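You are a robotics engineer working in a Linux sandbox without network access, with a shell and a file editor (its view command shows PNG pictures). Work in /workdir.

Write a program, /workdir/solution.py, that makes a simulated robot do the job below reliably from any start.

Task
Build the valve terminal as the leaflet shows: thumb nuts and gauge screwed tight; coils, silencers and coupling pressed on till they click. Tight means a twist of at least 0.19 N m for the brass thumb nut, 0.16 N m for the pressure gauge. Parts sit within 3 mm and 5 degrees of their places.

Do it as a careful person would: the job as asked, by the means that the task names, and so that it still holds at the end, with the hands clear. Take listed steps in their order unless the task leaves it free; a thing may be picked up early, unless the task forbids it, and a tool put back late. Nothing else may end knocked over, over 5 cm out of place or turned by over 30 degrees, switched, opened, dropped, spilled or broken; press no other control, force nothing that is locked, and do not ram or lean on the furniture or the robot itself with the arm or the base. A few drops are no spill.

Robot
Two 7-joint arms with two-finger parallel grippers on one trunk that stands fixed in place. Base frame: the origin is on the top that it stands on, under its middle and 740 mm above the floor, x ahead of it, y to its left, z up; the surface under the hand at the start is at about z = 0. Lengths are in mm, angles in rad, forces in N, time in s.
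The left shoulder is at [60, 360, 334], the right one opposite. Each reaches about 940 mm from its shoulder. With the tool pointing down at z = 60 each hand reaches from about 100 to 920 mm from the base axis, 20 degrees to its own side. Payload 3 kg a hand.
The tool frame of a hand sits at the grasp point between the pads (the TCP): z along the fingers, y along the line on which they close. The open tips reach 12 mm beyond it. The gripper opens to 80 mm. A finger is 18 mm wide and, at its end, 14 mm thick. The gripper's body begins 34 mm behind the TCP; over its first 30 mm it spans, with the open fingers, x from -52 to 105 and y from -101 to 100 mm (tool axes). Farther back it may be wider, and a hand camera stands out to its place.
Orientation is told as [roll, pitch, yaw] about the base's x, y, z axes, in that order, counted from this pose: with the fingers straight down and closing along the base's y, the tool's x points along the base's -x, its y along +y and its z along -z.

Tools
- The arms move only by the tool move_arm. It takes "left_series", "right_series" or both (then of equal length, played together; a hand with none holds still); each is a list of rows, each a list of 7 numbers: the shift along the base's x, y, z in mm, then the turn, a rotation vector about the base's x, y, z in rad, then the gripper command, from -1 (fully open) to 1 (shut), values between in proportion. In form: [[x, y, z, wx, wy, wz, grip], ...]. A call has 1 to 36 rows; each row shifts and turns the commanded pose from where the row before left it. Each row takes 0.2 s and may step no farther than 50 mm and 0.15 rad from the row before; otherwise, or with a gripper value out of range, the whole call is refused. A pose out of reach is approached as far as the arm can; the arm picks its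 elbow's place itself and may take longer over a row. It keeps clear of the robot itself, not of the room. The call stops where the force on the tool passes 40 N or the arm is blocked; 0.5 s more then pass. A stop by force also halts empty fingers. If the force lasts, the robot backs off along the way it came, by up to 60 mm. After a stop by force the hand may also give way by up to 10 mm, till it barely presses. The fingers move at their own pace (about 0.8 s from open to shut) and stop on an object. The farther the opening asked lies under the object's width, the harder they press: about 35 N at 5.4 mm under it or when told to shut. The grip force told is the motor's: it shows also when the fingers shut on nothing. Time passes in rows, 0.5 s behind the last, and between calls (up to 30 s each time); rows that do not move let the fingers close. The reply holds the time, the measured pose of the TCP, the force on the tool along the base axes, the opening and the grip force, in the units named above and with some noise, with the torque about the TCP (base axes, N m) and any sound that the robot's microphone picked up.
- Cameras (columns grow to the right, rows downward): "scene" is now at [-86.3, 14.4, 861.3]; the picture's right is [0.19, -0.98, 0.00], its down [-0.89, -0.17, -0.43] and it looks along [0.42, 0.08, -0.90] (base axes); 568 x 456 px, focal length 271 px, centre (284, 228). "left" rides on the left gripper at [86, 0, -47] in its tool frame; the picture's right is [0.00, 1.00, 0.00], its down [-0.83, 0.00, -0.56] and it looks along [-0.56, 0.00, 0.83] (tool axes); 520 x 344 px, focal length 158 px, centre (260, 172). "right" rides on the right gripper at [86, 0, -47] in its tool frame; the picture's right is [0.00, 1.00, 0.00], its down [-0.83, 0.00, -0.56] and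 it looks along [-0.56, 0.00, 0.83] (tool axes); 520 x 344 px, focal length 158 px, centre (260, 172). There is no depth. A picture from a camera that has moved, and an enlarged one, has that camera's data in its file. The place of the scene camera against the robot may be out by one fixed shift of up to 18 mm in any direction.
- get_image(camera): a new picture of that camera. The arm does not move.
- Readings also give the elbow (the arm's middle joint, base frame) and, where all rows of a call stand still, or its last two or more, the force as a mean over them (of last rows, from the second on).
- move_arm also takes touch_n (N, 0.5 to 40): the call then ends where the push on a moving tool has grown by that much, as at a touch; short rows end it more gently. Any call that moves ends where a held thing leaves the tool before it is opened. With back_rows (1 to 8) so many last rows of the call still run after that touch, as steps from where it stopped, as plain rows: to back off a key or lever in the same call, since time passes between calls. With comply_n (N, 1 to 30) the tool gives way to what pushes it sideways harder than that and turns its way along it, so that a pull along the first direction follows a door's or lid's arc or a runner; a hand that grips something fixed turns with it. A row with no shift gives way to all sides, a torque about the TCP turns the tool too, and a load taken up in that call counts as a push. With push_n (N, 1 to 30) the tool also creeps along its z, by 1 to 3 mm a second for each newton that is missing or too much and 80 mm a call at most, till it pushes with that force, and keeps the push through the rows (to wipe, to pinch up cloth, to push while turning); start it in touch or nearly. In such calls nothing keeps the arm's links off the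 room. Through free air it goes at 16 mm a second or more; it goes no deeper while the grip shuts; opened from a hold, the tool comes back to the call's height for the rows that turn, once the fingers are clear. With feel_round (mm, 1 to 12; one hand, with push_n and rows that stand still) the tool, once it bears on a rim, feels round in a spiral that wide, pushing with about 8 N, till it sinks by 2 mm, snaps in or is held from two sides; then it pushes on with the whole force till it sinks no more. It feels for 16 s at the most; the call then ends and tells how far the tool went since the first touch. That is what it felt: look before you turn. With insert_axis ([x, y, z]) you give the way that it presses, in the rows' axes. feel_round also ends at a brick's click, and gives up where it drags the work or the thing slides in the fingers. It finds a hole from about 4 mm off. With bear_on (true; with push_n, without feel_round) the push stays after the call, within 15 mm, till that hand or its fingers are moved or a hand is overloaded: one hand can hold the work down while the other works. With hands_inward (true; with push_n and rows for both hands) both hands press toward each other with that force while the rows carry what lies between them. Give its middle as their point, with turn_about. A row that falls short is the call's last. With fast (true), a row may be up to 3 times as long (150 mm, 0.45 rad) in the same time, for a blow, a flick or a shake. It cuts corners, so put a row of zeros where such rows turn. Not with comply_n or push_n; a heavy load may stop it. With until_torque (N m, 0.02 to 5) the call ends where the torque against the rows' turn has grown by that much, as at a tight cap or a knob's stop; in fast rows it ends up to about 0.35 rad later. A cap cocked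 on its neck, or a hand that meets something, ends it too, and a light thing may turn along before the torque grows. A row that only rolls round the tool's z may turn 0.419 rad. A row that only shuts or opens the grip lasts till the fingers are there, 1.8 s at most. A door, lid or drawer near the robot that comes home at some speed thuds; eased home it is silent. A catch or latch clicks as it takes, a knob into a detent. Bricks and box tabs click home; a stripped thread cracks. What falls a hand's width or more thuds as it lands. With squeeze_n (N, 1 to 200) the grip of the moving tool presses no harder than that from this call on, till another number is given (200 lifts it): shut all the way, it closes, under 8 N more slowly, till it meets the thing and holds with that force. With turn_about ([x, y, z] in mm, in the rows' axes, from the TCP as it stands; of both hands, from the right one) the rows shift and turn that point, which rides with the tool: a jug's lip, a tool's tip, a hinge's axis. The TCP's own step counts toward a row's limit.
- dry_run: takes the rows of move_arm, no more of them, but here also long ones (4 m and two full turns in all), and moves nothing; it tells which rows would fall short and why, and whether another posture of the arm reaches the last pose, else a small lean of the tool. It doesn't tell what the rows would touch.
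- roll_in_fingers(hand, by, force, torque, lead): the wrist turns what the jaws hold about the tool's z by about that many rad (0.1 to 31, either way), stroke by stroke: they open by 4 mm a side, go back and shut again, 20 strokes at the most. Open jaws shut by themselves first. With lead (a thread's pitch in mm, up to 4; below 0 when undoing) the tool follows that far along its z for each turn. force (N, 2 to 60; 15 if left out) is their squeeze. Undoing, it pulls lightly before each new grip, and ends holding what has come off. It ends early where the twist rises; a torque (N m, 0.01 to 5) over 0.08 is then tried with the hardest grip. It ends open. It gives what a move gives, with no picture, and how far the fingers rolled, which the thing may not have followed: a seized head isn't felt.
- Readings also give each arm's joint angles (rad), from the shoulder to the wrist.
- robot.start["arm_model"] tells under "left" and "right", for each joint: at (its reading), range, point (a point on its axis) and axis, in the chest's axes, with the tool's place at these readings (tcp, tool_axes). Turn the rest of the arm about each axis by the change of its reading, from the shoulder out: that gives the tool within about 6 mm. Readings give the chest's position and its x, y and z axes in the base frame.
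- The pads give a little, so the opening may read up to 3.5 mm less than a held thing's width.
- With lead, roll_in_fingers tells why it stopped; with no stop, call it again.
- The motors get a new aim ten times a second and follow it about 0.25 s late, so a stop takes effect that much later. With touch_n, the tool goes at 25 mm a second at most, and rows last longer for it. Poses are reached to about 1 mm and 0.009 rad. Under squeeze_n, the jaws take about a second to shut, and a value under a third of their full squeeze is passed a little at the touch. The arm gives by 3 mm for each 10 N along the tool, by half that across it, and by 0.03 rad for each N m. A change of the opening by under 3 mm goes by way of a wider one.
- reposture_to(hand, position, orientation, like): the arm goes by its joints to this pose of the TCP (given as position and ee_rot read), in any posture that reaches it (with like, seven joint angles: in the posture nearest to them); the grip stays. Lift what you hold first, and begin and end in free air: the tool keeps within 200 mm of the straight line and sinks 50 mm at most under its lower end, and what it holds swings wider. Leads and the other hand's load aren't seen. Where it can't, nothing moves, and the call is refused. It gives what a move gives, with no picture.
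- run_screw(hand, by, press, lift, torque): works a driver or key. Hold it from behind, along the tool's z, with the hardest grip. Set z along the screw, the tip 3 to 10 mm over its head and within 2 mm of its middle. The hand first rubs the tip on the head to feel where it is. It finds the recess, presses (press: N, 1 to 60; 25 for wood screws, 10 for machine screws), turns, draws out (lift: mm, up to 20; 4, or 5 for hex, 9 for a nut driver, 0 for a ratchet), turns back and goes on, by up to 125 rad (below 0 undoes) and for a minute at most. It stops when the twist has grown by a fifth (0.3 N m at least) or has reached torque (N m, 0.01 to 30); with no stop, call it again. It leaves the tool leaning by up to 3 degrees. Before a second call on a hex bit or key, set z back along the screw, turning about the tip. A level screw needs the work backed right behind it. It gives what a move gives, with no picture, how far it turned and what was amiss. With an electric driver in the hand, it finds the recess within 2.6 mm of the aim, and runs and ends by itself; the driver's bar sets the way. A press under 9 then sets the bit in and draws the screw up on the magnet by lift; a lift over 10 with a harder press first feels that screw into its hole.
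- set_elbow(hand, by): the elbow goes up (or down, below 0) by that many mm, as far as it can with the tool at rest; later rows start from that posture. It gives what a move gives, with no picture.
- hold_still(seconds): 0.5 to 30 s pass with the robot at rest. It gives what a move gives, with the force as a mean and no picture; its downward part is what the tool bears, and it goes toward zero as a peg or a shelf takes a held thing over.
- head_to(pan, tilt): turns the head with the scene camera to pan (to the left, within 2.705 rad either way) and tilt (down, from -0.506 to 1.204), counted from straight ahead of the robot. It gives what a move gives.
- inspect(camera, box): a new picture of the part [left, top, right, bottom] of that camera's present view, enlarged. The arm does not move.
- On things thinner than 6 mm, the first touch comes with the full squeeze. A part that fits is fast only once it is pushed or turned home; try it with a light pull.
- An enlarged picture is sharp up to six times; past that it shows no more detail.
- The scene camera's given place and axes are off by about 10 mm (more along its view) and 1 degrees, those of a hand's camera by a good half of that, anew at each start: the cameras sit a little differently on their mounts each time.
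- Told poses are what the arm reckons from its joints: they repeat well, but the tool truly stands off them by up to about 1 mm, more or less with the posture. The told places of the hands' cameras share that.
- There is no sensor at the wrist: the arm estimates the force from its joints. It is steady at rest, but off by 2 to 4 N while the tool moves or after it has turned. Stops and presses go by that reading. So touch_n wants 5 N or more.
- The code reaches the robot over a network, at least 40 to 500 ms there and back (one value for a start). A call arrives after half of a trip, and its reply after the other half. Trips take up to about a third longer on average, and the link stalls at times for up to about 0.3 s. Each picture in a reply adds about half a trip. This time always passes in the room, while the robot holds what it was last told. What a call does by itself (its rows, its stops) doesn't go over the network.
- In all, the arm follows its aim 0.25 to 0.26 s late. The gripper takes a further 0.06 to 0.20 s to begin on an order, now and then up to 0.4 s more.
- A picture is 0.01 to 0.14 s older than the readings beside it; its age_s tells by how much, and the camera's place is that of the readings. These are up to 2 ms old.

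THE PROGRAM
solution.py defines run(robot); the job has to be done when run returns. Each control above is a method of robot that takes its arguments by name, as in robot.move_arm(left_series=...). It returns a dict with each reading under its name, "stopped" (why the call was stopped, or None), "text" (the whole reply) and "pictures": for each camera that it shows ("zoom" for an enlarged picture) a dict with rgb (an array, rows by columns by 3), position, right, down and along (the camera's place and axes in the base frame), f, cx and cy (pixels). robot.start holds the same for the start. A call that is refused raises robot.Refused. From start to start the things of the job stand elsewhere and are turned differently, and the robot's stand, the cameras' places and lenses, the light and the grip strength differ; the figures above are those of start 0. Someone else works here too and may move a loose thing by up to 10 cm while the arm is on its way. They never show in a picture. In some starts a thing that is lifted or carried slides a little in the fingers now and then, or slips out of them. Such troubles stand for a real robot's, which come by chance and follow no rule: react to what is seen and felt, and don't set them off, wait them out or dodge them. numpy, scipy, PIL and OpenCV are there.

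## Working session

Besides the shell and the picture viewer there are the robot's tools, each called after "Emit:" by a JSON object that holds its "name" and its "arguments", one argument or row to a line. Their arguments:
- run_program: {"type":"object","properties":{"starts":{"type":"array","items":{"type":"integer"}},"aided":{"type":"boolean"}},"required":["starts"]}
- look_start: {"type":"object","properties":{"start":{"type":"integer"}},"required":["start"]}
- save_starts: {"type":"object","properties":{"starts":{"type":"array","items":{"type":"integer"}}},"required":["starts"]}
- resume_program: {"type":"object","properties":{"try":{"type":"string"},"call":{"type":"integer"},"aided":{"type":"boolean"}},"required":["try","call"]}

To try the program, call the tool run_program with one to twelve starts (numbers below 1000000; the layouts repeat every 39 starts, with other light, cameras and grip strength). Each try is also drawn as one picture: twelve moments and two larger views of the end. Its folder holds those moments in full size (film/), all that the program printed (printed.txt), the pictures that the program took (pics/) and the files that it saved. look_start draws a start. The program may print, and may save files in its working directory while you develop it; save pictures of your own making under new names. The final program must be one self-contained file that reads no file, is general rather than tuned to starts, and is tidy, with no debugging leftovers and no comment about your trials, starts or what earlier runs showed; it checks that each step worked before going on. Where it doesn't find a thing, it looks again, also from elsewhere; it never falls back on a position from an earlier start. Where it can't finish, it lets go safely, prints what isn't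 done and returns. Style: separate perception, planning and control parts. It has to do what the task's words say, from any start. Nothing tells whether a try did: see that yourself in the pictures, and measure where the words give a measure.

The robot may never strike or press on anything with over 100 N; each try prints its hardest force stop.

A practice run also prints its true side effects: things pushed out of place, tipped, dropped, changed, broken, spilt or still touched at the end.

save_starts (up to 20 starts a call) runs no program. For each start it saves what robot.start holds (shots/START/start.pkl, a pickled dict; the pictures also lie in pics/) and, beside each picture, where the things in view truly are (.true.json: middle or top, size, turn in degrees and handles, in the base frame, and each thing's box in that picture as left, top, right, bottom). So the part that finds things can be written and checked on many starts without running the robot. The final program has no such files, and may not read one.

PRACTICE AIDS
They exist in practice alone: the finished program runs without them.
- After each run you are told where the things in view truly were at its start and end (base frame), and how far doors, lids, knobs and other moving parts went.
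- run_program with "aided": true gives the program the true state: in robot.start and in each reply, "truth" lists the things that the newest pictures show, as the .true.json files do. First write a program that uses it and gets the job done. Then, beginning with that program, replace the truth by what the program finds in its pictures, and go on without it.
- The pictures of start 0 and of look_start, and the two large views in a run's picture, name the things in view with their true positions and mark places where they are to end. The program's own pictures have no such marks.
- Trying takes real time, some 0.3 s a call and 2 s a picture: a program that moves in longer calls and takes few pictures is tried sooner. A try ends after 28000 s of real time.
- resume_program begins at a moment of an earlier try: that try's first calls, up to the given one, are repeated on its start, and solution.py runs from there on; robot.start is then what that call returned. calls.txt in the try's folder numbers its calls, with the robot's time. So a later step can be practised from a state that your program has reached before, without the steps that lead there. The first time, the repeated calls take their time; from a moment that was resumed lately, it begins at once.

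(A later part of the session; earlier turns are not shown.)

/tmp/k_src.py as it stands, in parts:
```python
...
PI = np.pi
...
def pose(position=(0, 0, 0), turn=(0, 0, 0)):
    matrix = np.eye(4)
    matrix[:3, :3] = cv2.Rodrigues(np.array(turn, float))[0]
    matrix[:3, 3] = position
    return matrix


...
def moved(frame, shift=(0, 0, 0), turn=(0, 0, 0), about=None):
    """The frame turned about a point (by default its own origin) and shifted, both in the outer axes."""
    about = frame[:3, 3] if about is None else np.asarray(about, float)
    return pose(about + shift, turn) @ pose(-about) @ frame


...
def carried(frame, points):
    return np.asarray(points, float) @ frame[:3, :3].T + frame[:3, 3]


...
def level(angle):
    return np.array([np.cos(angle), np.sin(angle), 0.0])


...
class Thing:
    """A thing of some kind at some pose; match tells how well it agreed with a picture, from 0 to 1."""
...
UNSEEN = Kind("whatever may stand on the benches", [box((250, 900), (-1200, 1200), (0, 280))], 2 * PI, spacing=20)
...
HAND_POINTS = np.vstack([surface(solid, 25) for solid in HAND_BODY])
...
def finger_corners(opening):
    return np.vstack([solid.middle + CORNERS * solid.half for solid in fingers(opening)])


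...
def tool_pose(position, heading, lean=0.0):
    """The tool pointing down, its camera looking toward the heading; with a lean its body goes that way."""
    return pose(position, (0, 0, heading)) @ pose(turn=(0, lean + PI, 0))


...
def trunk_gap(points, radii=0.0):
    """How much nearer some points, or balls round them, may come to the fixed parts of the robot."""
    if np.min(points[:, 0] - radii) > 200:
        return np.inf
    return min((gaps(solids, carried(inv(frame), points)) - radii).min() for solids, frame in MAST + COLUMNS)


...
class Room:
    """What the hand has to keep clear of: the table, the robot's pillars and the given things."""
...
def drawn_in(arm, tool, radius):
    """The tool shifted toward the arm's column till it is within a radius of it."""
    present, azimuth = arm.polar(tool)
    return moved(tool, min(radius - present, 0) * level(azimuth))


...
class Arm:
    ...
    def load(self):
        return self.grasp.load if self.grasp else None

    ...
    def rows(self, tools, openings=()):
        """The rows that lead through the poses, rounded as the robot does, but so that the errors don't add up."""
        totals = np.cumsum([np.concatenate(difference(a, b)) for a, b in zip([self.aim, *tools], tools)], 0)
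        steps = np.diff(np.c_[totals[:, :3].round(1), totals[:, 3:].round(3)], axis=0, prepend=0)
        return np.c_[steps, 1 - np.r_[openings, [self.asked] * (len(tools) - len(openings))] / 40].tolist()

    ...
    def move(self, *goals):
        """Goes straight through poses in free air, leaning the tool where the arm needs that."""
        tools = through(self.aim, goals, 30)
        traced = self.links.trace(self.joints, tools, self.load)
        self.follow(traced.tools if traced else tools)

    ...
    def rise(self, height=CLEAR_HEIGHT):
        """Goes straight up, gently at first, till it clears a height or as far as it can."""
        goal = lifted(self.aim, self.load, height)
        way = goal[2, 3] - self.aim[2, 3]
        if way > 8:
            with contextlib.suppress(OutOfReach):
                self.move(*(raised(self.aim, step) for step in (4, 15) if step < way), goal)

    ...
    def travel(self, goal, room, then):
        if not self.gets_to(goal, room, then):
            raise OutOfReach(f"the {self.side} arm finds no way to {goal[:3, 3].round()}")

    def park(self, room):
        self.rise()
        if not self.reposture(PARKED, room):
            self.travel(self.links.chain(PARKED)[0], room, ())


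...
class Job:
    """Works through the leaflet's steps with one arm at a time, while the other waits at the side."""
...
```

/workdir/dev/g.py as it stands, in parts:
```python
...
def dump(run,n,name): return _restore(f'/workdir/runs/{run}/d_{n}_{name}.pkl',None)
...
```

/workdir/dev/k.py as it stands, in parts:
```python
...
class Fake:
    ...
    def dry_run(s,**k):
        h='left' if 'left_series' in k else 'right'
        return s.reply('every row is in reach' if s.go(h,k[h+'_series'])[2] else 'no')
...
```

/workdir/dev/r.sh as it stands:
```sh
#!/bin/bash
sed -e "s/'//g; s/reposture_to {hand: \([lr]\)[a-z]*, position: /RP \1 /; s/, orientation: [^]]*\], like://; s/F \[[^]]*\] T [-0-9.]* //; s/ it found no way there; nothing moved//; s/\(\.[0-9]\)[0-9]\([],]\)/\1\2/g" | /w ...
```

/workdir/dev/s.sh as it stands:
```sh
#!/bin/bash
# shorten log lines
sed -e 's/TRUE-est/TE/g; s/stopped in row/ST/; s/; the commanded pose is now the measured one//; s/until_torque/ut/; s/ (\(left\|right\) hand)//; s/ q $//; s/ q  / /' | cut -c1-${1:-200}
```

```bash
cd /workdir && f=runs/043_start27/out.txt; n=$(grep -n "^== put_on 9" $f | cut -d: -f1); tail -n +$n $f | grep -v "^  #" | cut -c1-190 | head -120
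```

```text
== put_on 9 thumb nut call 438 t676
plan: thumb nut of 1: None cpu4.0
plan: thumb nut of 2: left cost 19.7 nut(64.8,-240.9,0.0 y108.6 t0.0 m1.00) [64.8,-234.2,16.1 h-90 l30] w24.5 o42.5 c3.1 cpu6.5
take_stock: silencer(30.7,-176.3,-0.0 y-125.1 t0.0 m0.85) nut(119.7,-260.1,0.0 y157.8 t0.0 m0.97) nut(64.6,-241.7,0.0 y113.9 t0.0 m0.98) cpu1.4
plan: thumb nut of 1: left cost 18.7 nut(64.6,-241.7,0.0 y113.9 t0.0 m0.98) [64.6,-235.0,16.1 h-90 l30] w24.5 o42.5 c3.5 cpu3.6
trying again: the left arm fell short of [  65. -235.   38.]
plan: thumb nut of 1: None cpu3.4
plan: thumb nut of 2: left cost 32.7 nut(64.6,-241.7,0.0 y113.9 t0.0 m0.98) [64.6,-235.0,16.1 h-90 l30] w24.5 o42.5 c3.5 cpu5.5
take_stock: nut(119.9,-259.6,0.0 y157.8 t0.0 m0.97) silencer(31.2,-176.2,-0.0 y-123.6 t0.0 m0.87) nut(65.1,-241.3,0.0 y115.0 t0.0 m0.98) cpu1.2
plan: thumb nut of 1: left cost 32.4 nut(65.1,-241.3,0.0 y115.0 t0.0 m0.98) [65.1,-234.6,16.1 h-90 l30] w24.5 o42.5 c3.3 cpu2.7
fit_resting: nut(65.1,-241.3,0.0 y115.0 t0.0 m0.98) -> nut(65.1,-241.3,0.0 y115.0 t0.0 m0.00) TRUE-est [ 54.9 -16.7   0.5] y93.0 t0 
trying again: the thumb nut does not lie as it was seen
take_stock: nut(119.8,-258.4,0.0 y155.4 t0.0 m0.92) silencer(31.1,-175.3,-0.0 y-128.8 t0.0 m0.85) nut(88.9,-183.0,-0.0 y54.9 t0.0 m0.91) cpu4.8
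plan: thumb nut of 1: None cpu2.7
plan: thumb nut of 2: left cost 5.1 nut(88.9,-183.0,-0.0 y54.9 t0.0 m0.91) [88.9,-183.0,15.5 h-60 l0] w24.5 o42.5 c1.0 
take_stock: nut(119.3,-259.4,0.0 y153.0 t0.0 m0.99) silencer(30.7,-175.5,-0.0 y-129.3 t0.0 m0.85) nut(88.8,-183.5,0.0 y53.4 t0.0 m1.00) cpu2.3
plan: thumb nut of 1: left cost 4.8 nut(88.8,-183.5,0.0 y53.4 t0.0 m1.00) [88.8,-183.5,15.5 h-60 l0] w24.5 o42.5 c0.8 
fit_resting: nut(88.8,-183.5,0.0 y53.4 t0.0 m1.00) -> nut(89.5,-183.8,0.0 y47.5 t0.0 m0.87) TRUE-est [-0.5  1.8  0.5] y-123.0 t0 
fit[fetch]: nut(89.5,-183.8,0.0 y47.5 t0.0 m0.87) -> nut(88.9,-183.5,0.0 y49.5 t0.0 m0.97)  TRUE-est [0.1 1.5 0.5] y-123.0 t0
fit_load: nut(-0.3,0.0,14.8 y180.0 t179.9 m1.00) -> nut(1.2,0.0,14.9 y180.0 t179.9 m0.92) TRUE-est [ 0.3  0.1 -0.5] y-131.0 t0 
fit_seated: nut(238.1,-43.0,68.0 y0.1 t0.0 m1.00) -> nut(238.8,-42.6,74.3 y0.1 t0.1 m0.92) TRUE-est [0.9 1.  5.5] y-132.0 t0 
== screw 10 thumb nut call 490 t776
stroke: left [238.1,-43.0,83.5 h25 l0] o32.5 a4.4 c1.7 
fit_seated: nut(238.1,-43.0,68.0 y0.1 t0.0 m1.00) -> nut(238.2,-42.9,69.1 y0.1 t0.0 m0.97) TRUE-est [0.9 1.  0.5] y-19.0 t0 
== put_on 10 thumb nut call 518 t846
plan: thumb nut of 1: None cpu2.5
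drag: None 
plan: thumb nut of 1: left cost 13.0 silencer(30.7,-175.5,-0.0 y-129.3 t0.0 m0.85) [30.7,-175.5,41.0 h-105 l0] w16 o34.0 c0.0 cpu15.0
take_stock: nut(119.6,-258.5,0.0 y153.8 t0.0 m0.98) silencer(30.7,-175.3,-0.0 y-129.1 t0.1 m0.93) cpu0.8
plan: thumb nut of 1: left cost 12.7 silencer(30.7,-175.3,-0.0 y-129.1 t0.1 m0.93) [30.8,-175.3,41.0 h-105 l0] w16 o34.0 c0.0 cpu6.6
fit_resting: silencer(30.7,-175.3,-0.0 y-129.1 t0.1 m0.93) -> silencer(30.4,-175.7,-0.0 y-128.1 t0.1 m0.95) TRUE-est [0.6 0.7 0.5] y111.0 t0 
fit[fetch]: silencer(30.4,-175.7,-0.0 y-128.1 t0.1 m0.95) -> silencer(30.5,-175.5,-0.0 y-127.2 t0.1 m0.92)  TRUE-est [0.4 0.5 0.5] y111.0 t0
fit_load: silencer(-0.1,-0.0,40.7 y-180.0 t179.8 m1.00) -> silencer(0.1,-0.2,40.7 y180.0 t179.8 m0.91) TRUE-est [-0.5  0.6 -0.6] y171.0 t0 
plan: thumb nut of 1: None cpu2.8
drag: None 
take_stock: nut(119.4,-259.0,0.0 y157.0 t0.0 m0.95) coil(-9.0,-21.1,26.3 y6.3 t180.0 m0.56) gauge(274.5,-82.6,18.0 y176.7 t90.0 m0.52) cpu7.1
plan: thumb nut of 1: left cost 34.4 gauge(274.5,-82.6,18.0 y176.7 t90.0 m0.52) [306.6,-84.2,20.9 h-3 l-17] w36 o54.0 c7.4 cpu5.4
take_stock:  cpu1.5
plan: thumb nut of 1: left cost 37.1 gauge(274.5,-82.6,18.0 y176.7 t90.0 m0.00) [308.4,-85.1,22.8 h-3 l-50] w36 o46.0 c9.6 cpu6.6
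take_stock:  
plan: thumb nut of 1: None cpu3.3
drag: None 
take_stock: nut(119.3,-259.4,0.0 y160.3 t0.0 m0.95) coil(-2.7,-16.4,12.3 y44.2 t90.0 m0.55) cpu2.0
plan: thumb nut of 1: None cpu3.7
drag: None 
take_stock: silencer(364.4,-8.0,-0.0 y-50.1 t0.0 m0.78) nut(120.2,-259.6,0.0 y161.7 t0.0 m0.92) coil(421.0,-99.6,0.0 y161.9 t0.0 m0.67) coil(387.6,261.2,-0.0 y174.1 t0.0 m0.69) coupling(354.
plan: thumb nut of 1: None cpu2.6
drag: None 
take_stock: thing(18.3,-397.4,0.0 y0.0 t0.0 m0.00) cpu2.1
plan: thumb nut of 1: None cpu2.6
drag: None 
take_stock: nut(116.7,-258.9,0.0 y161.7 t0.0 m0.76) cpu1.2
plan: thumb nut of 1: None cpu2.6
drag: None 
take_stock: holder(115.6,-8.8,0.0 y-21.9 t0.0 m0.86) holder(43.2,-22.6,0.0 y170.3 t0.0 m0.54) coil(102.6,36.0,12.3 y-41.4 t90.0 m0.61) cpu2.2
plan: thumb nut of 1: None cpu3.1
drag: None 
take_stock:  
plan: thumb nut of 1: None cpu4.0
drag: None 
take_stock: coil(390.4,265.2,-0.0 y173.3 t0.0 m0.75) cpu2.5
plan: thumb nut of 1: None cpu3.1
drag: None 
take_stock:  cpu1.7
plan: thumb nut of 1: None cpu3.7
drag: None 
take_stock: coupling(354.3,-274.3,-0.0 y154.0 t0.0 m0.85) silencer(392.6,-340.1,-0.0 y63.1 t0.0 m0.90) gauge(413.5,-415.3,-0.0 y-130.6 t0.0 m0.99) cpu2.8
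plan: thumb nut of 1: None cpu4.2
drag: None 
take_stock:  cpu2.4
plan: thumb nut of 1: None cpu4.5
drag: None 
take_stock:  cpu1.4
plan: thumb nut of 1: None cpu3.4
drag: None 
take_stock:  cpu1.1
plan: thumb nut of 1: None cpu3.9
drag: None 
take_stock: coil(390.2,265.3,-0.0 y173.0 t0.0 m0.72) cpu1.0
plan: thumb nut of 1: None cpu2.5
drag: None 
take_stock: coil(257.1,88.8,0.0 y7.1 t0.0 m0.67) silencer(366.5,-7.0,-0.0 y-50.2 t0.0 m0.83) coil(390.6,265.3,-0.0 y173.1 t0.0 m0.94) cpu1.7
plan: thumb nut of 1: None cpu3.8
drag: None 
take_stock: gauge(413.2,-415.6,-0.0 y-125.6 t0.0 m0.66) silencer(392.3,-340.4,-0.0 y59.7 t0.0 m0.84) coupling(353.8,-274.8,-0.0 y146.9 t0.0 m0.78) nut(117.6,-259.7,0.0 y161.7 t0.0 m0.98) cpu
plan: thumb nut of 1: None cpu2.8
drag: None 
take_stock: nut(119.3,-259.1,0.0 y161.7 t0.0 m0.96) coil(257.1,89.5,0.0 y7.1 t0.0 m0.85) holder(-45.8,19.5,0.0 y151.1 t0.0 m0.85) cpu5.9
plan: thumb nut of 1: None cpu3.2
drag: None 
take_stock: silencer(365.7,-6.8,-0.0 y-50.2 t0.0 m0.86) coupling(354.6,-274.6,-0.0 y157.4 t0.0 m0.85) coil(423.3,-99.0,0.0 y162.9 t0.0 m0.78) cpu2.6
plan: thumb nut of 1: None cpu3.5
drag: None 
take_stock: coil(390.9,265.8,-0.0 y-179.1 t0.0 m0.77) silencer(367.0,-7.0,-0.0 y-54.0 t0.0 m0.88) coil(256.6,88.3,0.0 y7.1 t0.0 m0.73) cpu4.7
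plan: thumb nut of 1: None cpu3.9
drag: None 
take_stock:  cpu2.6
plan: thumb nut of 1: None cpu3.3
drag: None 
take_stock: coil(256.9,88.9,0.0 y7.1 t0.0 m0.90) holder(-93.4,-17.4,0.0 y-9.7 t0.0 m0.51) thing(-122.0,-56.7,0.0 y0.0 t0.0 m0.00) cpu4.0
plan: thumb nut of 1: None cpu3.3
drag: None 
take_stock: coupling(353.1,-274.6,-0.0 y152.1 t0.0 m0.88) silencer(391.9,-340.7,-0.0 y58.3 t0.0 m0.90) gauge(412.9,-415.7,-0.0 y-133.1 t0.0 m0.83) cpu4.6
plan: thumb nut of 1: None cpu4.3
drag: None 
take_stock: nut(119.1,-259.1,0.0 y161.0 t0.0 m0.99) coupling(354.9,-273.9,-0.0 y162.0 t0.0 m0.88) cpu11.0
plan: thumb nut of 1: None cpu3.7
drag: None 
Traceback (most recent call last):
  File "solution.py", line 2356, in run
    try: (globals().get('experiment') or _run)(robot)
         ~~~~~~~~~~~~~~~~~~~~~~~~~~~~~~~~~~~~~^^^^^^^
  File "solution.py", line 2257, in run
    stage()
    ~~~~~^^
  File "solution.py", line 2240, in build
    self.persist(self.put_on, step)
    ~~~~~~~~~~~~^^^^^^^^^^^^^^^^^^^
  File "solution.py", line 2346, in _p
    return _persist(s, action, *a)
```

```bash
cd /workdir && f=runs/043_start160/out.txt; sed -n 545,640p $f | dev/r.sh 200
```

```text
  #426 t718  {right: 14} [287.6, 7.1, 84.6] [-0.002, 0.004, -2.515] o 23.6 q [-1.3, -0.3, 2.4, 2.6, 0.5, 0.4, -3.1]
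  #427 t721  {right: 11} [289.7, 7.4, 84.7] [0.0, 0.002, -0.628] o 23.6 q [-0.7, -0.8, 1.9, 2.5, 1.2, 0.8, 0.8]
  #428 t726  {right: 14} [287.7, 7.2, 84.1] [0.004, 0.003, -2.515] o 24.1 q [-1.3, -0.3, 2.4, 2.6, 0.5, 0.4, -3.1]
  #429 t729  {right: 11} [288.3, 8.3, 83.8] [0.0, 0.005, -0.634] o 23.6 q [-0.7, -0.8, 1.9, 2.5, 1.2, 0.8, 0.8]
  #430 t734  {right: 14} [287.7, 7.2, 83.4] [0.0, 0.007, -2.511] o 24.1 q [-1.3, -0.3, 2.4, 2.6, 0.5, 0.4, -3.1]
  #431 t736  {right: 2} [287.4, 8.0, 83.5] [-0.002, 0.005, -3.1] o 24.1
  #432 t737  {right: 1} [287.4, 8.1, 83.5] [-0.002, 0.004, -3.131] o 32.1
  #433 t738  {right: 3} [288.4, 6.5, 113.1] [0.0, 0.004, -3.1] o 32.1
  #434 inspect right [193, 156, 333, 249]
fit_seated: nut(288.8,7.2,68.0 y0.0 t0.0 m1.00) -> nut(289.0,7.2,68.4 y0.0 t0.0 m0.91) TE [0.2 0.8 0.5] y-88.0 t0 
== put_on 10 thumb nut call 434 t738
plan: thumb nut of 1: right cost 20.9 nut(43.1,-243.7,0.0 y109.9 t0.0 m0.98) [45.2,-235.6,20.6 h75 l-56] w24.5 o42.5 c3.9 cpu2.5
  #435 t747 RP r [187.1, -38.8, 114.2] [-0.3, -0.1, 1.5, 2.7, 0.3, 0.7, -1.6]} [186.9, -38.9, 114.4] [0.274, -0.005, 2.529] o 32.1 q [-0.3, -0.1, 1.5, 2.7, 0.3, 0.7, -1.6]
  #436 t749 RP r [97.7, -123.0, 112.3] [0.3, -0.1, 1.0, 2.8, 0.2, 1.0, -0.8]} [98.0, -123.1, 112.1] [0.483, 0.4, 2.021] o 32.1 q [0.4, -0.1, 1.0, 2.8, 0.3, 1.0, -0.8]
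  #437 RP r [45.2, -235.6, 126.5] [1.0, -0.0, 0.4, 2.9, 0.1, 1.3, 0.0]} REFUSED
  #437 t750 RP r [65.2, -177.4, 116.1] [0.7, -0.0, 0.7, 2.8, 0.2, 1.1, -0.3]} [65.2, -177.6, 116.4] [0.413, 0.738, 1.773] o 32.1 q [0.7, -0.1, 0.7, 2.9, 0.2, 1.2, -0.4]
  #438 RP r [45.2, -235.6, 126.5] [1.0, -0.0, 0.4, 2.9, 0.1, 1.3, 0.0]} REFUSED
  #438 t752 RP r [53.5, -206.3, 120.3] [0.8, -0.0, 0.5, 2.8, 0.1, 1.2, -0.1]} [53.2, -206.4, 120.5] [0.262, 0.904, 1.589] o 32.1 q [0.9, -0.1, 0.6, 2.9, 0.2, 1.2, -0.2]
  #439 RP r [45.2, -235.6, 126.5] [1.0, -0.0, 0.4, 2.9, 0.1, 1.3, 0.0]} REFUSED
  #439 t754 RP r [48.9, -220.9, 123.2] [0.9, -0.0, 0.5, 2.8, 0.1, 1.2, -0.0]} [48.9, -221.1, 123.3] [0.152, 0.979, 1.466] o 32.1 q [0.9, -0.1, 0.6, 2.9, 0.2, 1.3, -0.1]
  #440 RP r [45.2, -235.6, 126.5] [1.0, -0.0, 0.4, 2.9, 0.1, 1.3, 0.0]} REFUSED
  #440 RP r [45.2, -235.6, 126.5] [1.0, -0.0, 0.4, 2.9, 0.1, 1.3, 0.0]} REFUSED
  #440 t755 RP r [46.9, -228.3, 124.8] [0.9, -0.0, 0.5, 2.9, 0.1, 1.3, -0.0]} [47.1, -227.9, 125.0] [0.082, 1.014, 1.391] o 32.1 q [0.9, -0.1, 0.6, 2.9, 0.2, 1.3, -0.0]
  #441 RP r [45.2, -235.6, 126.5] [1.0, -0.0, 0.4, 2.9, 0.1, 1.3, 0.0]} REFUSED
  #441 t757 RP r [46.0, -232.0, 125.7] [1.0, -0.0, 0.4, 2.9, 0.1, 1.3, 0.0]} [45.7, -231.4, 125.8] [0.049, 1.028, 1.363] o 32.1 q [0.9, -0.1, 0.6, 2.9, 0.2, 1.3, -0.0]
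  #442 RP r [45.2, -235.6, 126.5] [1.0, -0.0, 0.4, 2.9, 0.1, 1.3, 0.0]} REFUSED
  #442 t758 RP r [45.6, -233.8, 126.1] [1.0, -0.0, 0.4, 2.9, 0.1, 1.3, 0.0]} [45.7, -233.5, 126.7] [0.028, 1.035, 1.337] o 32.1 q [0.9, -0.1, 0.6, 2.9, 0.2, 1.3, 0.0]
  #443 RP r [45.2, -235.6, 126.5] [1.0, -0.0, 0.4, 2.9, 0.1, 1.3, 0.0]} REFUSED
  #443 RP r [45.2, -235.6, 126.5] [1.5, -0.0, -0.1, 2.9, 0.1, 1.3, 0.0]} REFUSED
  #443 t760 RP r [45.5, -233.9, 126.9] [1.2, -0.0, 0.2, 2.9, 0.1, 1.3, 0.0]} [45.7, -233.6, 126.6] [0.011, 1.033, 1.323] o 32.1 q [1.1, -0.1, 0.4, 2.9, 0.2, 1.3, 0.0]
  #444 RP r [45.2, -235.6, 126.5] [1.5, -0.0, -0.1, 2.9, 0.1, 1.3, 0.0]} REFUSED
  #444 t762 RP r [45.3, -234.6, 126.8] [1.4, -0.0, 0.0, 2.9, 0.1, 1.3, 0.0]} [44.8, -234.7, 126.6] [0.011, 1.033, 1.323] o 32.1 q [1.4, -0.0, 0.1, 2.9, 0.2, 1.3, 0.0]
  #445 RP r [45.2, -235.6, 126.5] [1.5, -0.0, -0.1, 2.9, 0.1, 1.3, 0.0]} REFUSED
  #445 t763 RP r [45.2, -235.0, 126.7] [1.5, -0.0, -0.0, 2.9, 0.1, 1.3, 0.0]} [44.8, -234.6, 126.5] [0.007, 1.042, 1.3] o 32.1 q [1.4, -0.0, 0.1, 2.9, 0.2, 1.3, 0.0]
  #446 RP r [45.2, -235.6, 126.5] [1.5, -0.0, -0.1, 2.9, 0.1, 1.3, 0.0]} REFUSED
  #446 RP r [45.2, -235.6, 126.5] [1.5, -0.0, -0.1, 2.9, 0.1, 1.3, 0.0]} REFUSED
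  #446 t765 RP r [45.0, -234.9, 126.5] [1.4, -0.0, 0.0, 2.9, 0.1, 1.3, 0.0]} [44.9, -234.6, 126.5] [0.007, 1.042, 1.3] o 32.1 q [1.4, -0.0, 0.1, 2.9, 0.2, 1.3, 0.0]
  #447 RP r [45.2, -235.6, 126.5] [1.5, -0.0, -0.1, 2.9, 0.1, 1.3, 0.0]} REFUSED
  #447 RP r [45.1, -235.2, 126.5] [1.5, -0.0, -0.0, 2.9, 0.1, 1.3, 0.0]} REFUSED
  #447 t767 RP r [45.1, -235.1, 126.5] [1.5, -0.0, -0.0, 2.9, 0.1, 1.3, 0.0]} [44.9, -234.6, 126.5] [0.007, 1.042, 1.3] o 32.1 q [1.4, -0.0, 0.1, 2.9, 0.2, 1.3, 0.0]
  #448 RP r [45.1, -235.2, 126.5] [1.5, -0.0, -0.0, 2.9, 0.1, 1.3, 0.0]} REFUSED
  #448 t769 RP r [43.1, -229.4, 130.2] [0.8, -0.0, 0.7, 2.9, 0.2, 1.3, -0.0]} [43.1, -229.3, 129.9] [0.0, 1.019, 1.339] o 32.1 q [0.9, -0.1, 0.6, 2.9, 0.2, 1.3, 0.0]
  #449 RP r [45.2, -235.6, 126.6] [0.2, -0.1, 1.2, 2.9, 0.2, 1.3, -0.0]} REFUSED
  #449 t771 RP r [44.1, -230.9, 129.4] [0.5, -0.1, 0.9, 2.9, 0.2, 1.3, -0.0]} [43.9, -230.9, 129.0] [0.014, 1.018, 1.327] o 32.1 q [0.6, -0.1, 0.9, 2.9, 0.2, 1.3, -0.0]
  #450 RP r [45.2, -235.6, 126.6] [0.2, -0.1, 1.2, 2.9, 0.2, 1.3, -0.0]} REFUSED
  #450 t772 RP r [44.7, -232.8, 128.2] [0.4, -0.1, 1.1, 2.9, 0.2, 1.3, -0.0]} [44.6, -233.3, 128.4] [0.0, 1.026, 1.323] o 32.1 q [0.5, -0.1, 1.1, 2.9, 0.2, 1.3, -0.0]
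  #451 RP r [45.2, -235.6, 126.6] [0.2, -0.1, 1.2, 2.9, 0.2, 1.3, -0.0]} REFUSED
  #451 t774 RP r [45.0, -234.1, 127.5] [0.3, -0.1, 1.2, 2.9, 0.2, 1.3, -0.0]} [44.7, -234.1, 128.0] [-0.0, 1.034, 1.306] o 32.1 q [0.3, -0.1, 1.2, 2.9, 0.3, 1.3, -0.0]
  #452 RP r [45.2, -235.6, 126.6] [0.2, -0.1, 1.2, 2.9, 0.2, 1.3, -0.0]} REFUSED
  #452 RP r [45.2, -235.6, 126.6] [0.2, -0.1, 1.2, 2.9, 0.2, 1.3, -0.0]} REFUSED
  #452 t776 RP r [45.0, -234.9, 127.2] [0.3, -0.1, 1.2, 2.9, 0.2, 1.3, -0.0]} [44.9, -235.3, 127.0] [-0.0, 1.034, 1.306] o 32.1 q [0.3, -0.1, 1.2, 2.9, 0.2, 1.3, -0.0]
  #453 RP r [45.2, -235.6, 126.6] [0.2, -0.1, 1.2, 2.9, 0.2, 1.3, -0.0]} REFUSED
  #453 t777 RP r [45.1, -235.2, 126.9] [0.2, -0.1, 1.2, 2.9, 0.2, 1.3, -0.0]} [44.9, -235.1, 127.0] [-0.0, 1.031, 1.306] o 32.1 q [0.3, -0.1, 1.2, 2.9, 0.2, 1.3, -0.0]
  #454 RP r [45.2, -235.6, 126.6] [0.2, -0.1, 1.2, 2.9, 0.2, 1.3, -0.0]} REFUSED
  #454 RP r [45.1, -235.4, 126.7] [0.2, -0.1, 1.2, 2.9, 0.2, 1.3, -0.0]} REFUSED
  #454 t780 RP r [162.4, -246.3, 125.2] [0.0, 0.3, 1.0, 2.6, -0.4, 1.5, 0.1]} [162.6, -246.5, 125.8] [0.188, 1.241, 1.525] o 32.1 q [0.0, 0.4, 1.0, 2.7, -0.4, 1.6, 0.1]
  #455 RP r [45.3, -236.6, 126.3] [-0.2, 0.6, 1.5, 2.8, -0.4, 1.4, 0.6]} REFUSED
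  #455 t781 RP r [99.9, -241.8, 118.2] [-0.1, 0.5, 1.2, 2.7, -0.4, 1.4, 0.3]} [99.3, -241.7, 118.5] [0.056, 1.159, 1.422] o 32.1 q [-0.1, 0.5, 1.2, 2.8, -0.4, 1.5, 0.4]
  #456 RP r [45.3, -236.6, 126.3] [-0.2, 0.6, 1.5, 2.8, -0.4, 1.4, 0.6]} REFUSED
  #456 t783 RP r [71.3, -239.3, 120.8] [-0.2, 0.5, 1.3, 2.8, -0.4, 1.4, 0.4]} [70.8, -239.7, 120.8] [-0.003, 1.098, 1.354] o 32.1 q [-0.2, 0.5, 1.4, 2.8, -0.4, 1.4, 0.5]
  #457 RP r [45.3, -236.6, 126.3] [-0.2, 0.6, 1.5, 2.8, -0.4, 1.4, 0.6]} REFUSED
  #457 RP r [57.9, -237.9, 123.2] [-0.2, 0.6, 1.4, 2.8, -0.4, 1.4, 0.5]} REFUSED
  #457 RP r [45.3, -236.6, 126.3] [-0.2, 0.6, 1.5, 2.8, -0.4, 1.4, 0.6]} REFUSED
  #457 RP r [57.5, -238.4, 123.2] [-0.2, 0.5, 1.4, 2.8, -0.4, 1.4, 0.5]} REFUSED
  #457 t785 RP r [63.9, -239.1, 122.1] [-0.2, 0.5, 1.4, 2.8, -0.4, 1.4, 0.5]} [64.3, -239.3, 121.8] [-0.014, 1.087, 1.344] o 32.1 q [-0.2, 0.5, 1.4, 2.9, -0.4, 1.4, 0.5]
  #458 RP r [57.5, -238.4, 123.2] [-0.2, 0.5, 1.4, 2.8, -0.4, 1.4, 0.5]} REFUSED
  #458 RP r [60.7, -238.8, 122.6] [-0.2, 0.5, 1.4, 2.8, -0.4, 1.4, 0.5]} REFUSED
trying again: the right arm finds no way to [  45. -236.  123.]
  #458 t787  {right: 1} [63.4, -239.2, 127.4] [-0.009, 1.079, 1.348] o 42.2
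plan: thumb nut of 1: left cost 25.9 nut(43.1,-243.7,0.0 y109.9 t0.0 m0.98) [45.2,-235.6,20.6 h75 l-56] w24.5 o42.5 c3.9 cpu2.4
  #459 t792 RP r [253.0, -341.0, 107.8] [-1.0, 0.2, 1.0, 2.7, -0.2, 1.3, 0.3]} [253.2, -341.9, 108.1] [-0.156, 0.955, -0.0] o 42.2 q [-1.0, 0.2, 1.0, 2.7, -0.2, 1.3, 0.3]
  #460 t794 RP r [188.7, -659.2, 159.6] [-1.8, -0.0, 0.6, 2.5, -0.0, 1.1, 0.1]} [188.4, -659.6, 160.0] [-0.129, 0.557, -1.2] o 42.2 q [-1.6, -0.0, 0.4, 2.6, -0.1, 1.2, 0.1]
  #461 t797 RP r [-232.8, -698.1, 324.5] [-2.6, -0.3, 0.3, 2.4, 0.1, 1.0, -0.0]} [-232.6, -697.8, 324.0] [0.003, 0.007, -2.302] o 42.2 q [-2.5, -0.3, 0.2, 2.4, 0.1, 1.0, -0.0]
  #462 t800 RP l [86.3, 829.0, 489.6] [-1.7, -0.5, 0.0, 2.3, 0.5, 0.8, 0.2]} [86.9, 829.1, 489.4] [-0.592, -0.195, 2.248] o 69.9 q [-1.7, -0.6, 0.1, 2.4, 0.6, 0.9, 0.3]
  #463 t803 RP l [474.4, 703.8, 440.9] [-0.9, -0.3, 0.0, 2.3, 1.0, 0.7, 0.2]} [475.2, 703.3, 441.2] [-0.881, 0.206, 1.695] o 69.9 q [-0.9, -0.3, 0.1, 2.3, 1.1, 0.8, 0.3]
  #464 t806 RP l [651.3, 315.2, 364.9] [-0.0, -0.0, 0.0, 2.2, 1.6, 0.6, 0.2]} [651.4, 316.6, 365.6] [-0.978, 0.639, 1.215] o 69.9 q [-0.1, -0.1, 0.1, 2.3, 1.6, 0.7, 0.3]
  #465 t808 RP l [476.5, -94.0, 254.4] [0.7, 0.1, 0.0, 2.2, 2.1, 0.5, 0.2]} [475.4, -93.0, 254.3] [-0.689, 0.981, 1.058] o 69.9 q [0.7, 0.2, 0.1, 2.2, 2.1, 0.6, 0.3]
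  #466 RP l [45.5, -235.0, 122.5] [1.5, 0.4, 0.0, 2.2, 2.6, 0.4, 0.2]} REFUSED
  #466 t811 RP l [276.6, -211.8, 189.7] [1.1, 0.2, 0.0, 2.2, 2.4, 0.5, 0.2]} [277.6, -211.0, 190.6] [-0.338, 1.0, 1.189] o 69.9 q [1.1, 0.3, 0.0, 2.2, 2.4, 0.5, 0.3]
  #467 RP l [45.5, -235.0, 122.5] [1.5, 0.4, 0.0, 2.2, 2.6, 0.4, 0.2]} REFUSED
  #467 t812 RP l [162.2, -236.0, 156.2] [1.3, 0.3, 0.0, 2.2, 2.5, 0.4, 0.2]} [163.0, -235.9, 156.1] [-0.166, 1.024, 1.253] o 69.9 q [1.3, 0.3, 0.1, 2.2, 2.6, 0.5, 0.2]
  #468 RP l [45.5, -235.0, 122.5] [1.5, 0.4, 0.0, 2.2, 2.6, 0.4, 0.2]} REFUSED
  #468 t814 RP l [103.8, -238.7, 139.4] [1.4, 0.3, 0.0, 2.2, 2.6, 0.4, 0.2]} [103.9, -238.5, 139.1] [-0.084, 1.004, 1.281] o 69.9 q [1.4, 0.4, 0.1, 2.2, 2.6, 0.5, 0.2]
  #469 RP l [45.5, -235.0, 122.5] [1.5, 0.4, 0.0, 2.2, 2.6, 0.4, 0.2]} REFUSED
  #469 RP l [45.5, -235.0, 122.5] [1.5, 0.4, 0.0, 2.2, 2.6, 0.4, 0.2]} REFUSED
  #469 t816 RP l [74.4, -237.6, 130.9] [1.4, 0.3, 0.0, 2.2, 2.6, 0.4, 0.2]} [75.2, -236.9, 131.0] [-0.0, 0.991, 1.291] o 69.9 q [1.4, 0.4, 0.1, 2.2, 2.7, 0.4, 0.2]
  #470 RP l [45.5, -235.0, 122.5] [1.5, 0.4, 0.0, 2.2, 2.6, 0.4, 0.2]} REFUSED
  #470 t818 RP l [59.9, -236.5, 126.7] [1.5, 0.3, 0.0, 2.2, 2.6, 0.4, 0.2]} [60.4, -236.4, 127.2] [-0.019, 0.986, 1.309] o 69.9 q [1.4, 0.4, 0.1, 2.2, 2.7, 0.4, 0.2]
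  #471 RP l [45.5, -235.0, 122.5] [1.5, 0.4, 0.0, 2.2, 2.6, 0.4, 0.2]} REFUSED
  #471 RP l [52.7, -235.8, 124.6] [1.5, 0.3, 0.0, 2.2, 2.6, 0.4, 0.2]} REFUSED
trying again: the left arm finds no way to [  45. -236.  123.]
  #471 t820  {left: 1} [59.5, -236.3, 127.0] [-0.019, 0.986, 1.309] o 42.8
plan: thumb nut of 1: right cost 36.4 nut(43.1,-243.7,0.0 y109.9 t0.0 m0.98) [45.2,-235.6,20.6 h75 l-56] w24.5 o42.5 c3.9 cpu2.1
  #472 t826 RP l [523.2, -41.8, 174.6] [0.7, 0.3, -0.1, 2.2, 1.9, 0.6, -0.4]} [522.6, -42.4, 174.7] [-0.944, 0.328, 0.449] o 42.8 q [0.7, 0.3, -0.1, 2.2, 1.9, 0.6, -0.4]
  #473 t828 RP l [635.0, 270.3, 314.4] [-0.1, 0.0, 0.1, 2.2, 1.2, 0.9, -0.6]} [634.9, 269.6, 314.4] [-0.946, -0.166, 0.242] o 42.8 q [-0.1, 0.1, 0.0, 2.2, 1.2, 1.0, -0.7]
  #474 t831 RP l [468.2, 604.5, 368.7] [-1.1, -0.2, 0.4, 2.2, 0.5, 1.2, -0.9]} [468.5, 604.3, 368.8] [-0.375, -0.181, 0.033] o 42.8 q [-1.1, -0.2, 0.4, 2.2, 0.5, 1.3, -0.9]
```

```bash
cd /workdir && ls -d runs/0[34]*start* | awk -F'start' '{n=$2%39; if(n==4||n==27||n==6||n==21) print $0, n}'; ls runs/043_start27/pics | grep -v json | awk -F_ '$1>436 && $1<620' | tr '\n' ' '
```

```text
runs/032_start82 4
runs/036_start45 6
runs/036_start82 4
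runs/037_start43 4
runs/042_start123 6
runs/042_start201 6
runs/042_start21 21
runs/043_start160 4
runs/043_start27 27
448_zoom.png 453_zoom.png 460_zoom.png 461_zoom.png 464_zoom.png 466_zoom.png 480_zoom.png 487_zoom.png 503_zoom.png 512_zoom.png 515_zoom.png 519_zoom.png 520_zoom.png 523_zoom.png 525_zoom.png 536_zoom.png 541_zoom.png 571_zoom.png 574_zoom.png 577_zoom.png 585_zoom.png 593_zoom.png 594_zoom.png 597_zoom.png 602_zoom.png 605_zoom.png 606_zoom.png 613_scene.png 614_zoom.png 615_zoom.png 616_zoom.png 617_zoom.png 618_zoom.png 619_zoom.png 
```

```bash
cd /workdir; grep -l dry_run dev/x*.py | xargs wc -c; sed -n 585,612p runs/043_start27/out.txt | dev/r.sh 420
```

```text
21756 dev/x7.py
  #447 t710 RP l [610.2, 432.2, 366.8] [-0.8, -0.2, 0.7, 2.2, -0.6, 0.7, 0.4]} [610.3, 430.9, 367.4] [0.592, -0.327, -0.075] o 53.3 q [-0.8, -0.2, 0.8, 2.3, -0.6, 0.7, 0.4]
  #448 t713 RP l [373.2, -153.8, 385.8] [0.0, -0.1, 1.0, 2.2, -0.9, 0.5, 0.6]} [374.3, -153.5, 385.9] [0.777, -0.473, -1.407] o 53.3 q [0.0, -0.2, 1.1, 2.2, -1.0, 0.6, 0.6]
  #449 t715 RP l [145.8, -217.2, 103.5] [0.6, 0.5, 0.6, 2.1, -1.6, 0.2, 1.1]} [146.2, -216.9, 103.3] [0.149, -0.461, -1.6] o 53.3 q [0.7, 0.6, 0.6, 2.2, -1.6, 0.2, 1.1]
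  #450 t716 RP l [64.8, -233.8, 117.3] [0.7, 0.5, 0.6, 2.1, -1.6, 0.2, 1.2]} [65.2, -232.9, 116.6] [0.0, -0.524, -1.566] o 53.3 q [0.8, 0.6, 0.7, 2.2, -1.7, 0.2, 1.3]
  #451 dry ok
  #452 t718  {left: 1} [64.4, -235.1, 118.9] [0.0, -0.515, -1.576] o 42.2
  #453 inspect left [140, 19, 379, 177]
take_stock: silencer(30.7,-176.3,-0.0 y-125.1 t0.0 m0.85) nut(119.7,-260.1,0.0 y157.8 t0.0 m0.97) nut(64.6,-241.7,0.0 y113.9 t0.0 m0.98) cpu1.4
plan: thumb nut of 1: left cost 18.7 nut(64.6,-241.7,0.0 y113.9 t0.0 m0.98) [64.6,-235.0,16.1 h-90 l30] w24.5 o42.5 c3.5 cpu3.6
  #454 t724  {left: 4} [64.3, -235.6, 87.1] [0.0, -0.515, -1.576] o 42.2 left hand out of reach, approached as far as the arm can: row 3 (row 3: the arm would meet the robots body; short by 22.0 mm and 0.0 rad)
trying again: the left arm fell short of [  65. -235.   38.]
  #455 t725  {left: 3} [64.5, -235.5, 117.2] [0.0, -0.515, -1.576] o 42.2
plan: thumb nut of 1: None cpu3.4
plan: thumb nut of 2: left cost 32.7 nut(64.6,-241.7,0.0 y113.9 t0.0 m0.98) [64.6,-235.0,16.1 h-90 l30] w24.5 o42.5 c3.5 cpu5.5
  #456 dry left hand would fall short: row 3, 4 (row 3: the arm would meet the robots body; short by 34.0 mm and 0.0 rad; no clear posture reaches the last pose from here; it does with the tool turned by [-0.192, -0.157, 0.087] rad about the base axes)
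  #457 dry left hand would fall short: row 3, 4 (row 3: the arm would meet the robots body; short by 34.0 mm and 0.0 rad; no clear posture reaches the last pose from here; it does with the tool turned by [-0.192, -0.157, 0.087] rad about the base axes)
  #458 dry left hand would fall short: row 3, 4 (row 3: the arm would meet the robots body; short by 34.0 mm and 0.0 rad; no clear posture reaches the last pose from here; it does with the tool turned by [-0.192, -0.157, 0.087] rad about the base axes)
  #459 t735 RP l [64.6, -234.5, 117.3] [0.7, 0.5, 0.6, 2.1, -1.6, 0.2, 1.2]} [64.3, -235.0, 117.5] [0.0, -0.524, -1.576] o 42.2 q [0.8, 0.6, 0.7, 2.2, -1.6, 0.2, 1.3]
  #460 dry ok
  #461 t736  {left: 1} [65.4, -234.8, 118.3] [0.0, -0.515, -1.567] o 42.2
  #462 inspect left [139, 21, 377, 178]
take_stock: nut(119.9,-259.6,0.0 y157.8 t0.0 m0.97) silencer(31.2,-176.2,-0.0 y-123.6 t0.0 m0.87) nut(65.1,-241.3,0.0 y115.0 t0.0 m0.98) cpu1.2
plan: thumb nut of 1: left cost 32.4 nut(65.1,-241.3,0.0 y115.0 t0.0 m0.98) [65.1,-234.6,16.1 h-90 l30] w24.5 o42.5 c3.3 cpu2.7
  #463 t741  {left: 4} [65.6, -234.0, 37.9] [0.0, -0.516, -1.567] o 42.2
  #464 inspect left [200, 154, 310, 227]
fit_resting: nut(65.1,-241.3,0.0 y115.0 t0.0 m0.98) -> nut(65.1,-241.3,0.0 y115.0 t0.0 m0.00) TE [ 54.9 -16.7   0.5] y93.0 t0 
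trying again: the thumb nut does not lie as it was seen
  #465 t743  {left: 6} [65.9, -233.9, 116.4] [0.0, -0.515, -1.567] o 42.2
```

View /workdir/runs/043_start27/pics/448_zoom.png

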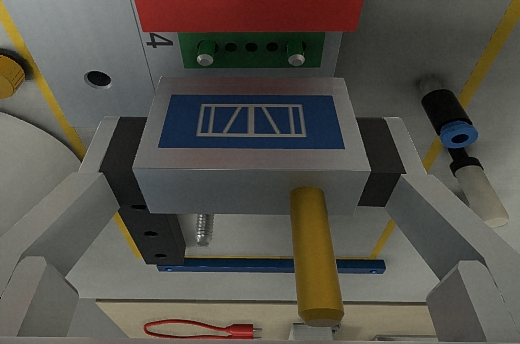

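```bash
cd /workdir && cat runs/04*/out.txt runs/03[67]*/out.txt | grep "^  #[0-9]* dry" | grep -v "dry ok" | sed 's/[-0-9.]\+/N/g; s/\(N, \)\+//g; s/left\|right/S/g' | sort | uniq -c | sort -rn | cut -c1-330 | head -20; cat build.py; ls dev/x*.py | tr '\n' ' '
```

```text
    120   #N dry S hand would fall short: row N (row N: the arm would meet the robot's body; short by N mm and N rad; another posture of the arm reaches the last pose)
     65   #N dry S hand would fall short: row N (row N: the arm would meet the robot's body; short by N mm and N rad; no clear posture reaches the last pose from here; it does with the tool turned by [N] rad about the base axes)
     15   #N dry S hand would fall short: row N (row N: the arm would meet the robot's body; short by N mm and N rad; no clear posture reaches the last pose from here; it does with the tool turned by [N] rad about the b
     15   #N dry S hand would fall short: row N (row N: the arm would meet the other arm; short by N mm and N rad; another posture of the arm reaches the last pose)
     14   #N dry S hand would fall short: row N (row N: joint N at its end (N is at the shoulder); short by N mm and N rad; another posture of the arm reaches the last pose)
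      6   #N dry S hand would fall short: row N (row N: the arm would meet the robot's body; short by N mm and N rad; no clear posture reaches the last pose from here; it does with the tool turned by [N] rad about the 
"""build.py final | dev [run call] [experiment file]"""
import sys,glob
s=''.join(open(f).read().rstrip('\n')+'\n\n\n' for f in sorted(glob.glob('/workdir/src/[a-f]_*.py'))).rstrip('\n')+'\n'
a=sys.argv[1:]
if a[0]=='dev':
    s+=open('/workdir/dev/foot.py').read()+f'RESUME={(a[1],int(a[2])) if len(a)>2 else None}\n'
    if a[-1].endswith('.py'): s+=open(a[-1]).read()
compile(s,'solution.py','exec')
open('/workdir/solution.py','w').write(s); print(len(s.splitlines()),'lines')
dev/x1.py dev/x10.py dev/x11.py dev/x2.py dev/x3.py dev/x4.py dev/x5.py dev/x6.py dev/x7.py dev/x8.py dev/x9.py dev/xlib.py 
```

```bash
cd /workdir && cat > dev/x12.py <<'E'
def experiment(robot):
    import json
    P=[]
    for z in (25,45,65,85,105,125,145,165,185,205,235,265): P.append(dict(az=60,z=z,h=0,lean=PI/2,roll=0))
    for z in (15,50,80,100,120,140,170,210):
        for h in (0,180): P.append(dict(az=60,z=z,h=h,lean=0,roll=0))
    for h in (30,60,90,120,135,150,165): P.append(dict(az=60,z=15,h=h,lean=0,roll=0))
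    for lean in (-.15,-.3,-.52,-.7,-1.0):
        for h in (180,165,150,135): P.append(dict(az=60,z=16,h=h,lean=lean,roll=0))
    for lean in (.3,.6,.78,.88,.98,1.05,1.2):
        for h in (0,15,30,45): P.append(dict(az=45,z=20,h=h,lean=lean,roll=0))
    for az in (0,30,75,90,105,120,135): P.append(dict(az=az,z=16,h=180,lean=-.52,roll=0))
    for roll in (.4,.8): P.append(dict(az=45,z=30,h=90,lean=0,roll=roll))
    for z in (40,70,100,125): P.append(dict(az=45,z=z,h=0,lean=1.05,roll=0)); P.append(dict(az=60,z=z,h=180,lean=-.52,roll=0))
    keys=json.load(open('/workdir/dev/x12.json'))
    me=int(np.argmin([norm(np.array(k)-robot.start['pictures']['scene']['position']) for k in keys]))
    job=Job(robot)
    for arm in job.arms.values():
        arm.rise(308); arm.move(drawn_in(arm.links, arm.aim, 420)); arm.park(Room([Thing(UNSEEN, pose())]))
    arm=job.arms['left']; arm.asked=40.
    arm.travel(tool_pose((380,50,330),-0.8),Room([Thing(UNSEEN, pose())]),())
    out=[]
    for p in P[me::len(keys)]:
        az=np.radians(p['az'])
        def T(r):
            t=tool_pose(np.array([60,-360,p['z']])+r*level(az),az+np.radians(p['h']),p['lean'])
            return moved(t,turn=p['roll']*level(az+np.radians(p['h'])))
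        def gap(r):
            t=T(r); return trunk_gap(np.vstack([carried(t,HAND_POINTS),carried(t,finger_corners(40))]))
        r0=next(r for r in np.arange(260,40,-1.) if gap(r)<0)
        lo,hi,txt=r0-50,r0+30,''
        for _ in range(7):
            r=(lo+hi)/2
            t=robot._r.dry_run(left_series=arm.rows([T(r)]))['text']
            if 'every row is in reach' in t or 'another posture of the arm reaches' in t: hi=r
            else: lo,txt=r,t
        print('PROBE',json.dumps(dict(p,r0=r0,lo=lo,hi=hi)),txt[30:110].replace('\n',' '),flush=True)
E
python - <<'E'
import pickle,json
json.dump([list(map(float,pickle.load(open(f'/workdir/shots/{n}/start.pkl','rb'))['pictures']['scene']['position'])) for n in (0,1,2,3,5,7)],open('/workdir/dev/x12.json','w'))
E
cat dev/x12.json; python build.py dev dev/x12.py
```

```text
[[-86.3, 14.4, 861.3], [-83.9, 6.5, 862.3], [-82.6, 5.5, 863.2], [-84.5, -1.4, 861.6], [-79.2, 6.9, 866.1], [-88.4, -6.5, 859.0]]2397 lines
```

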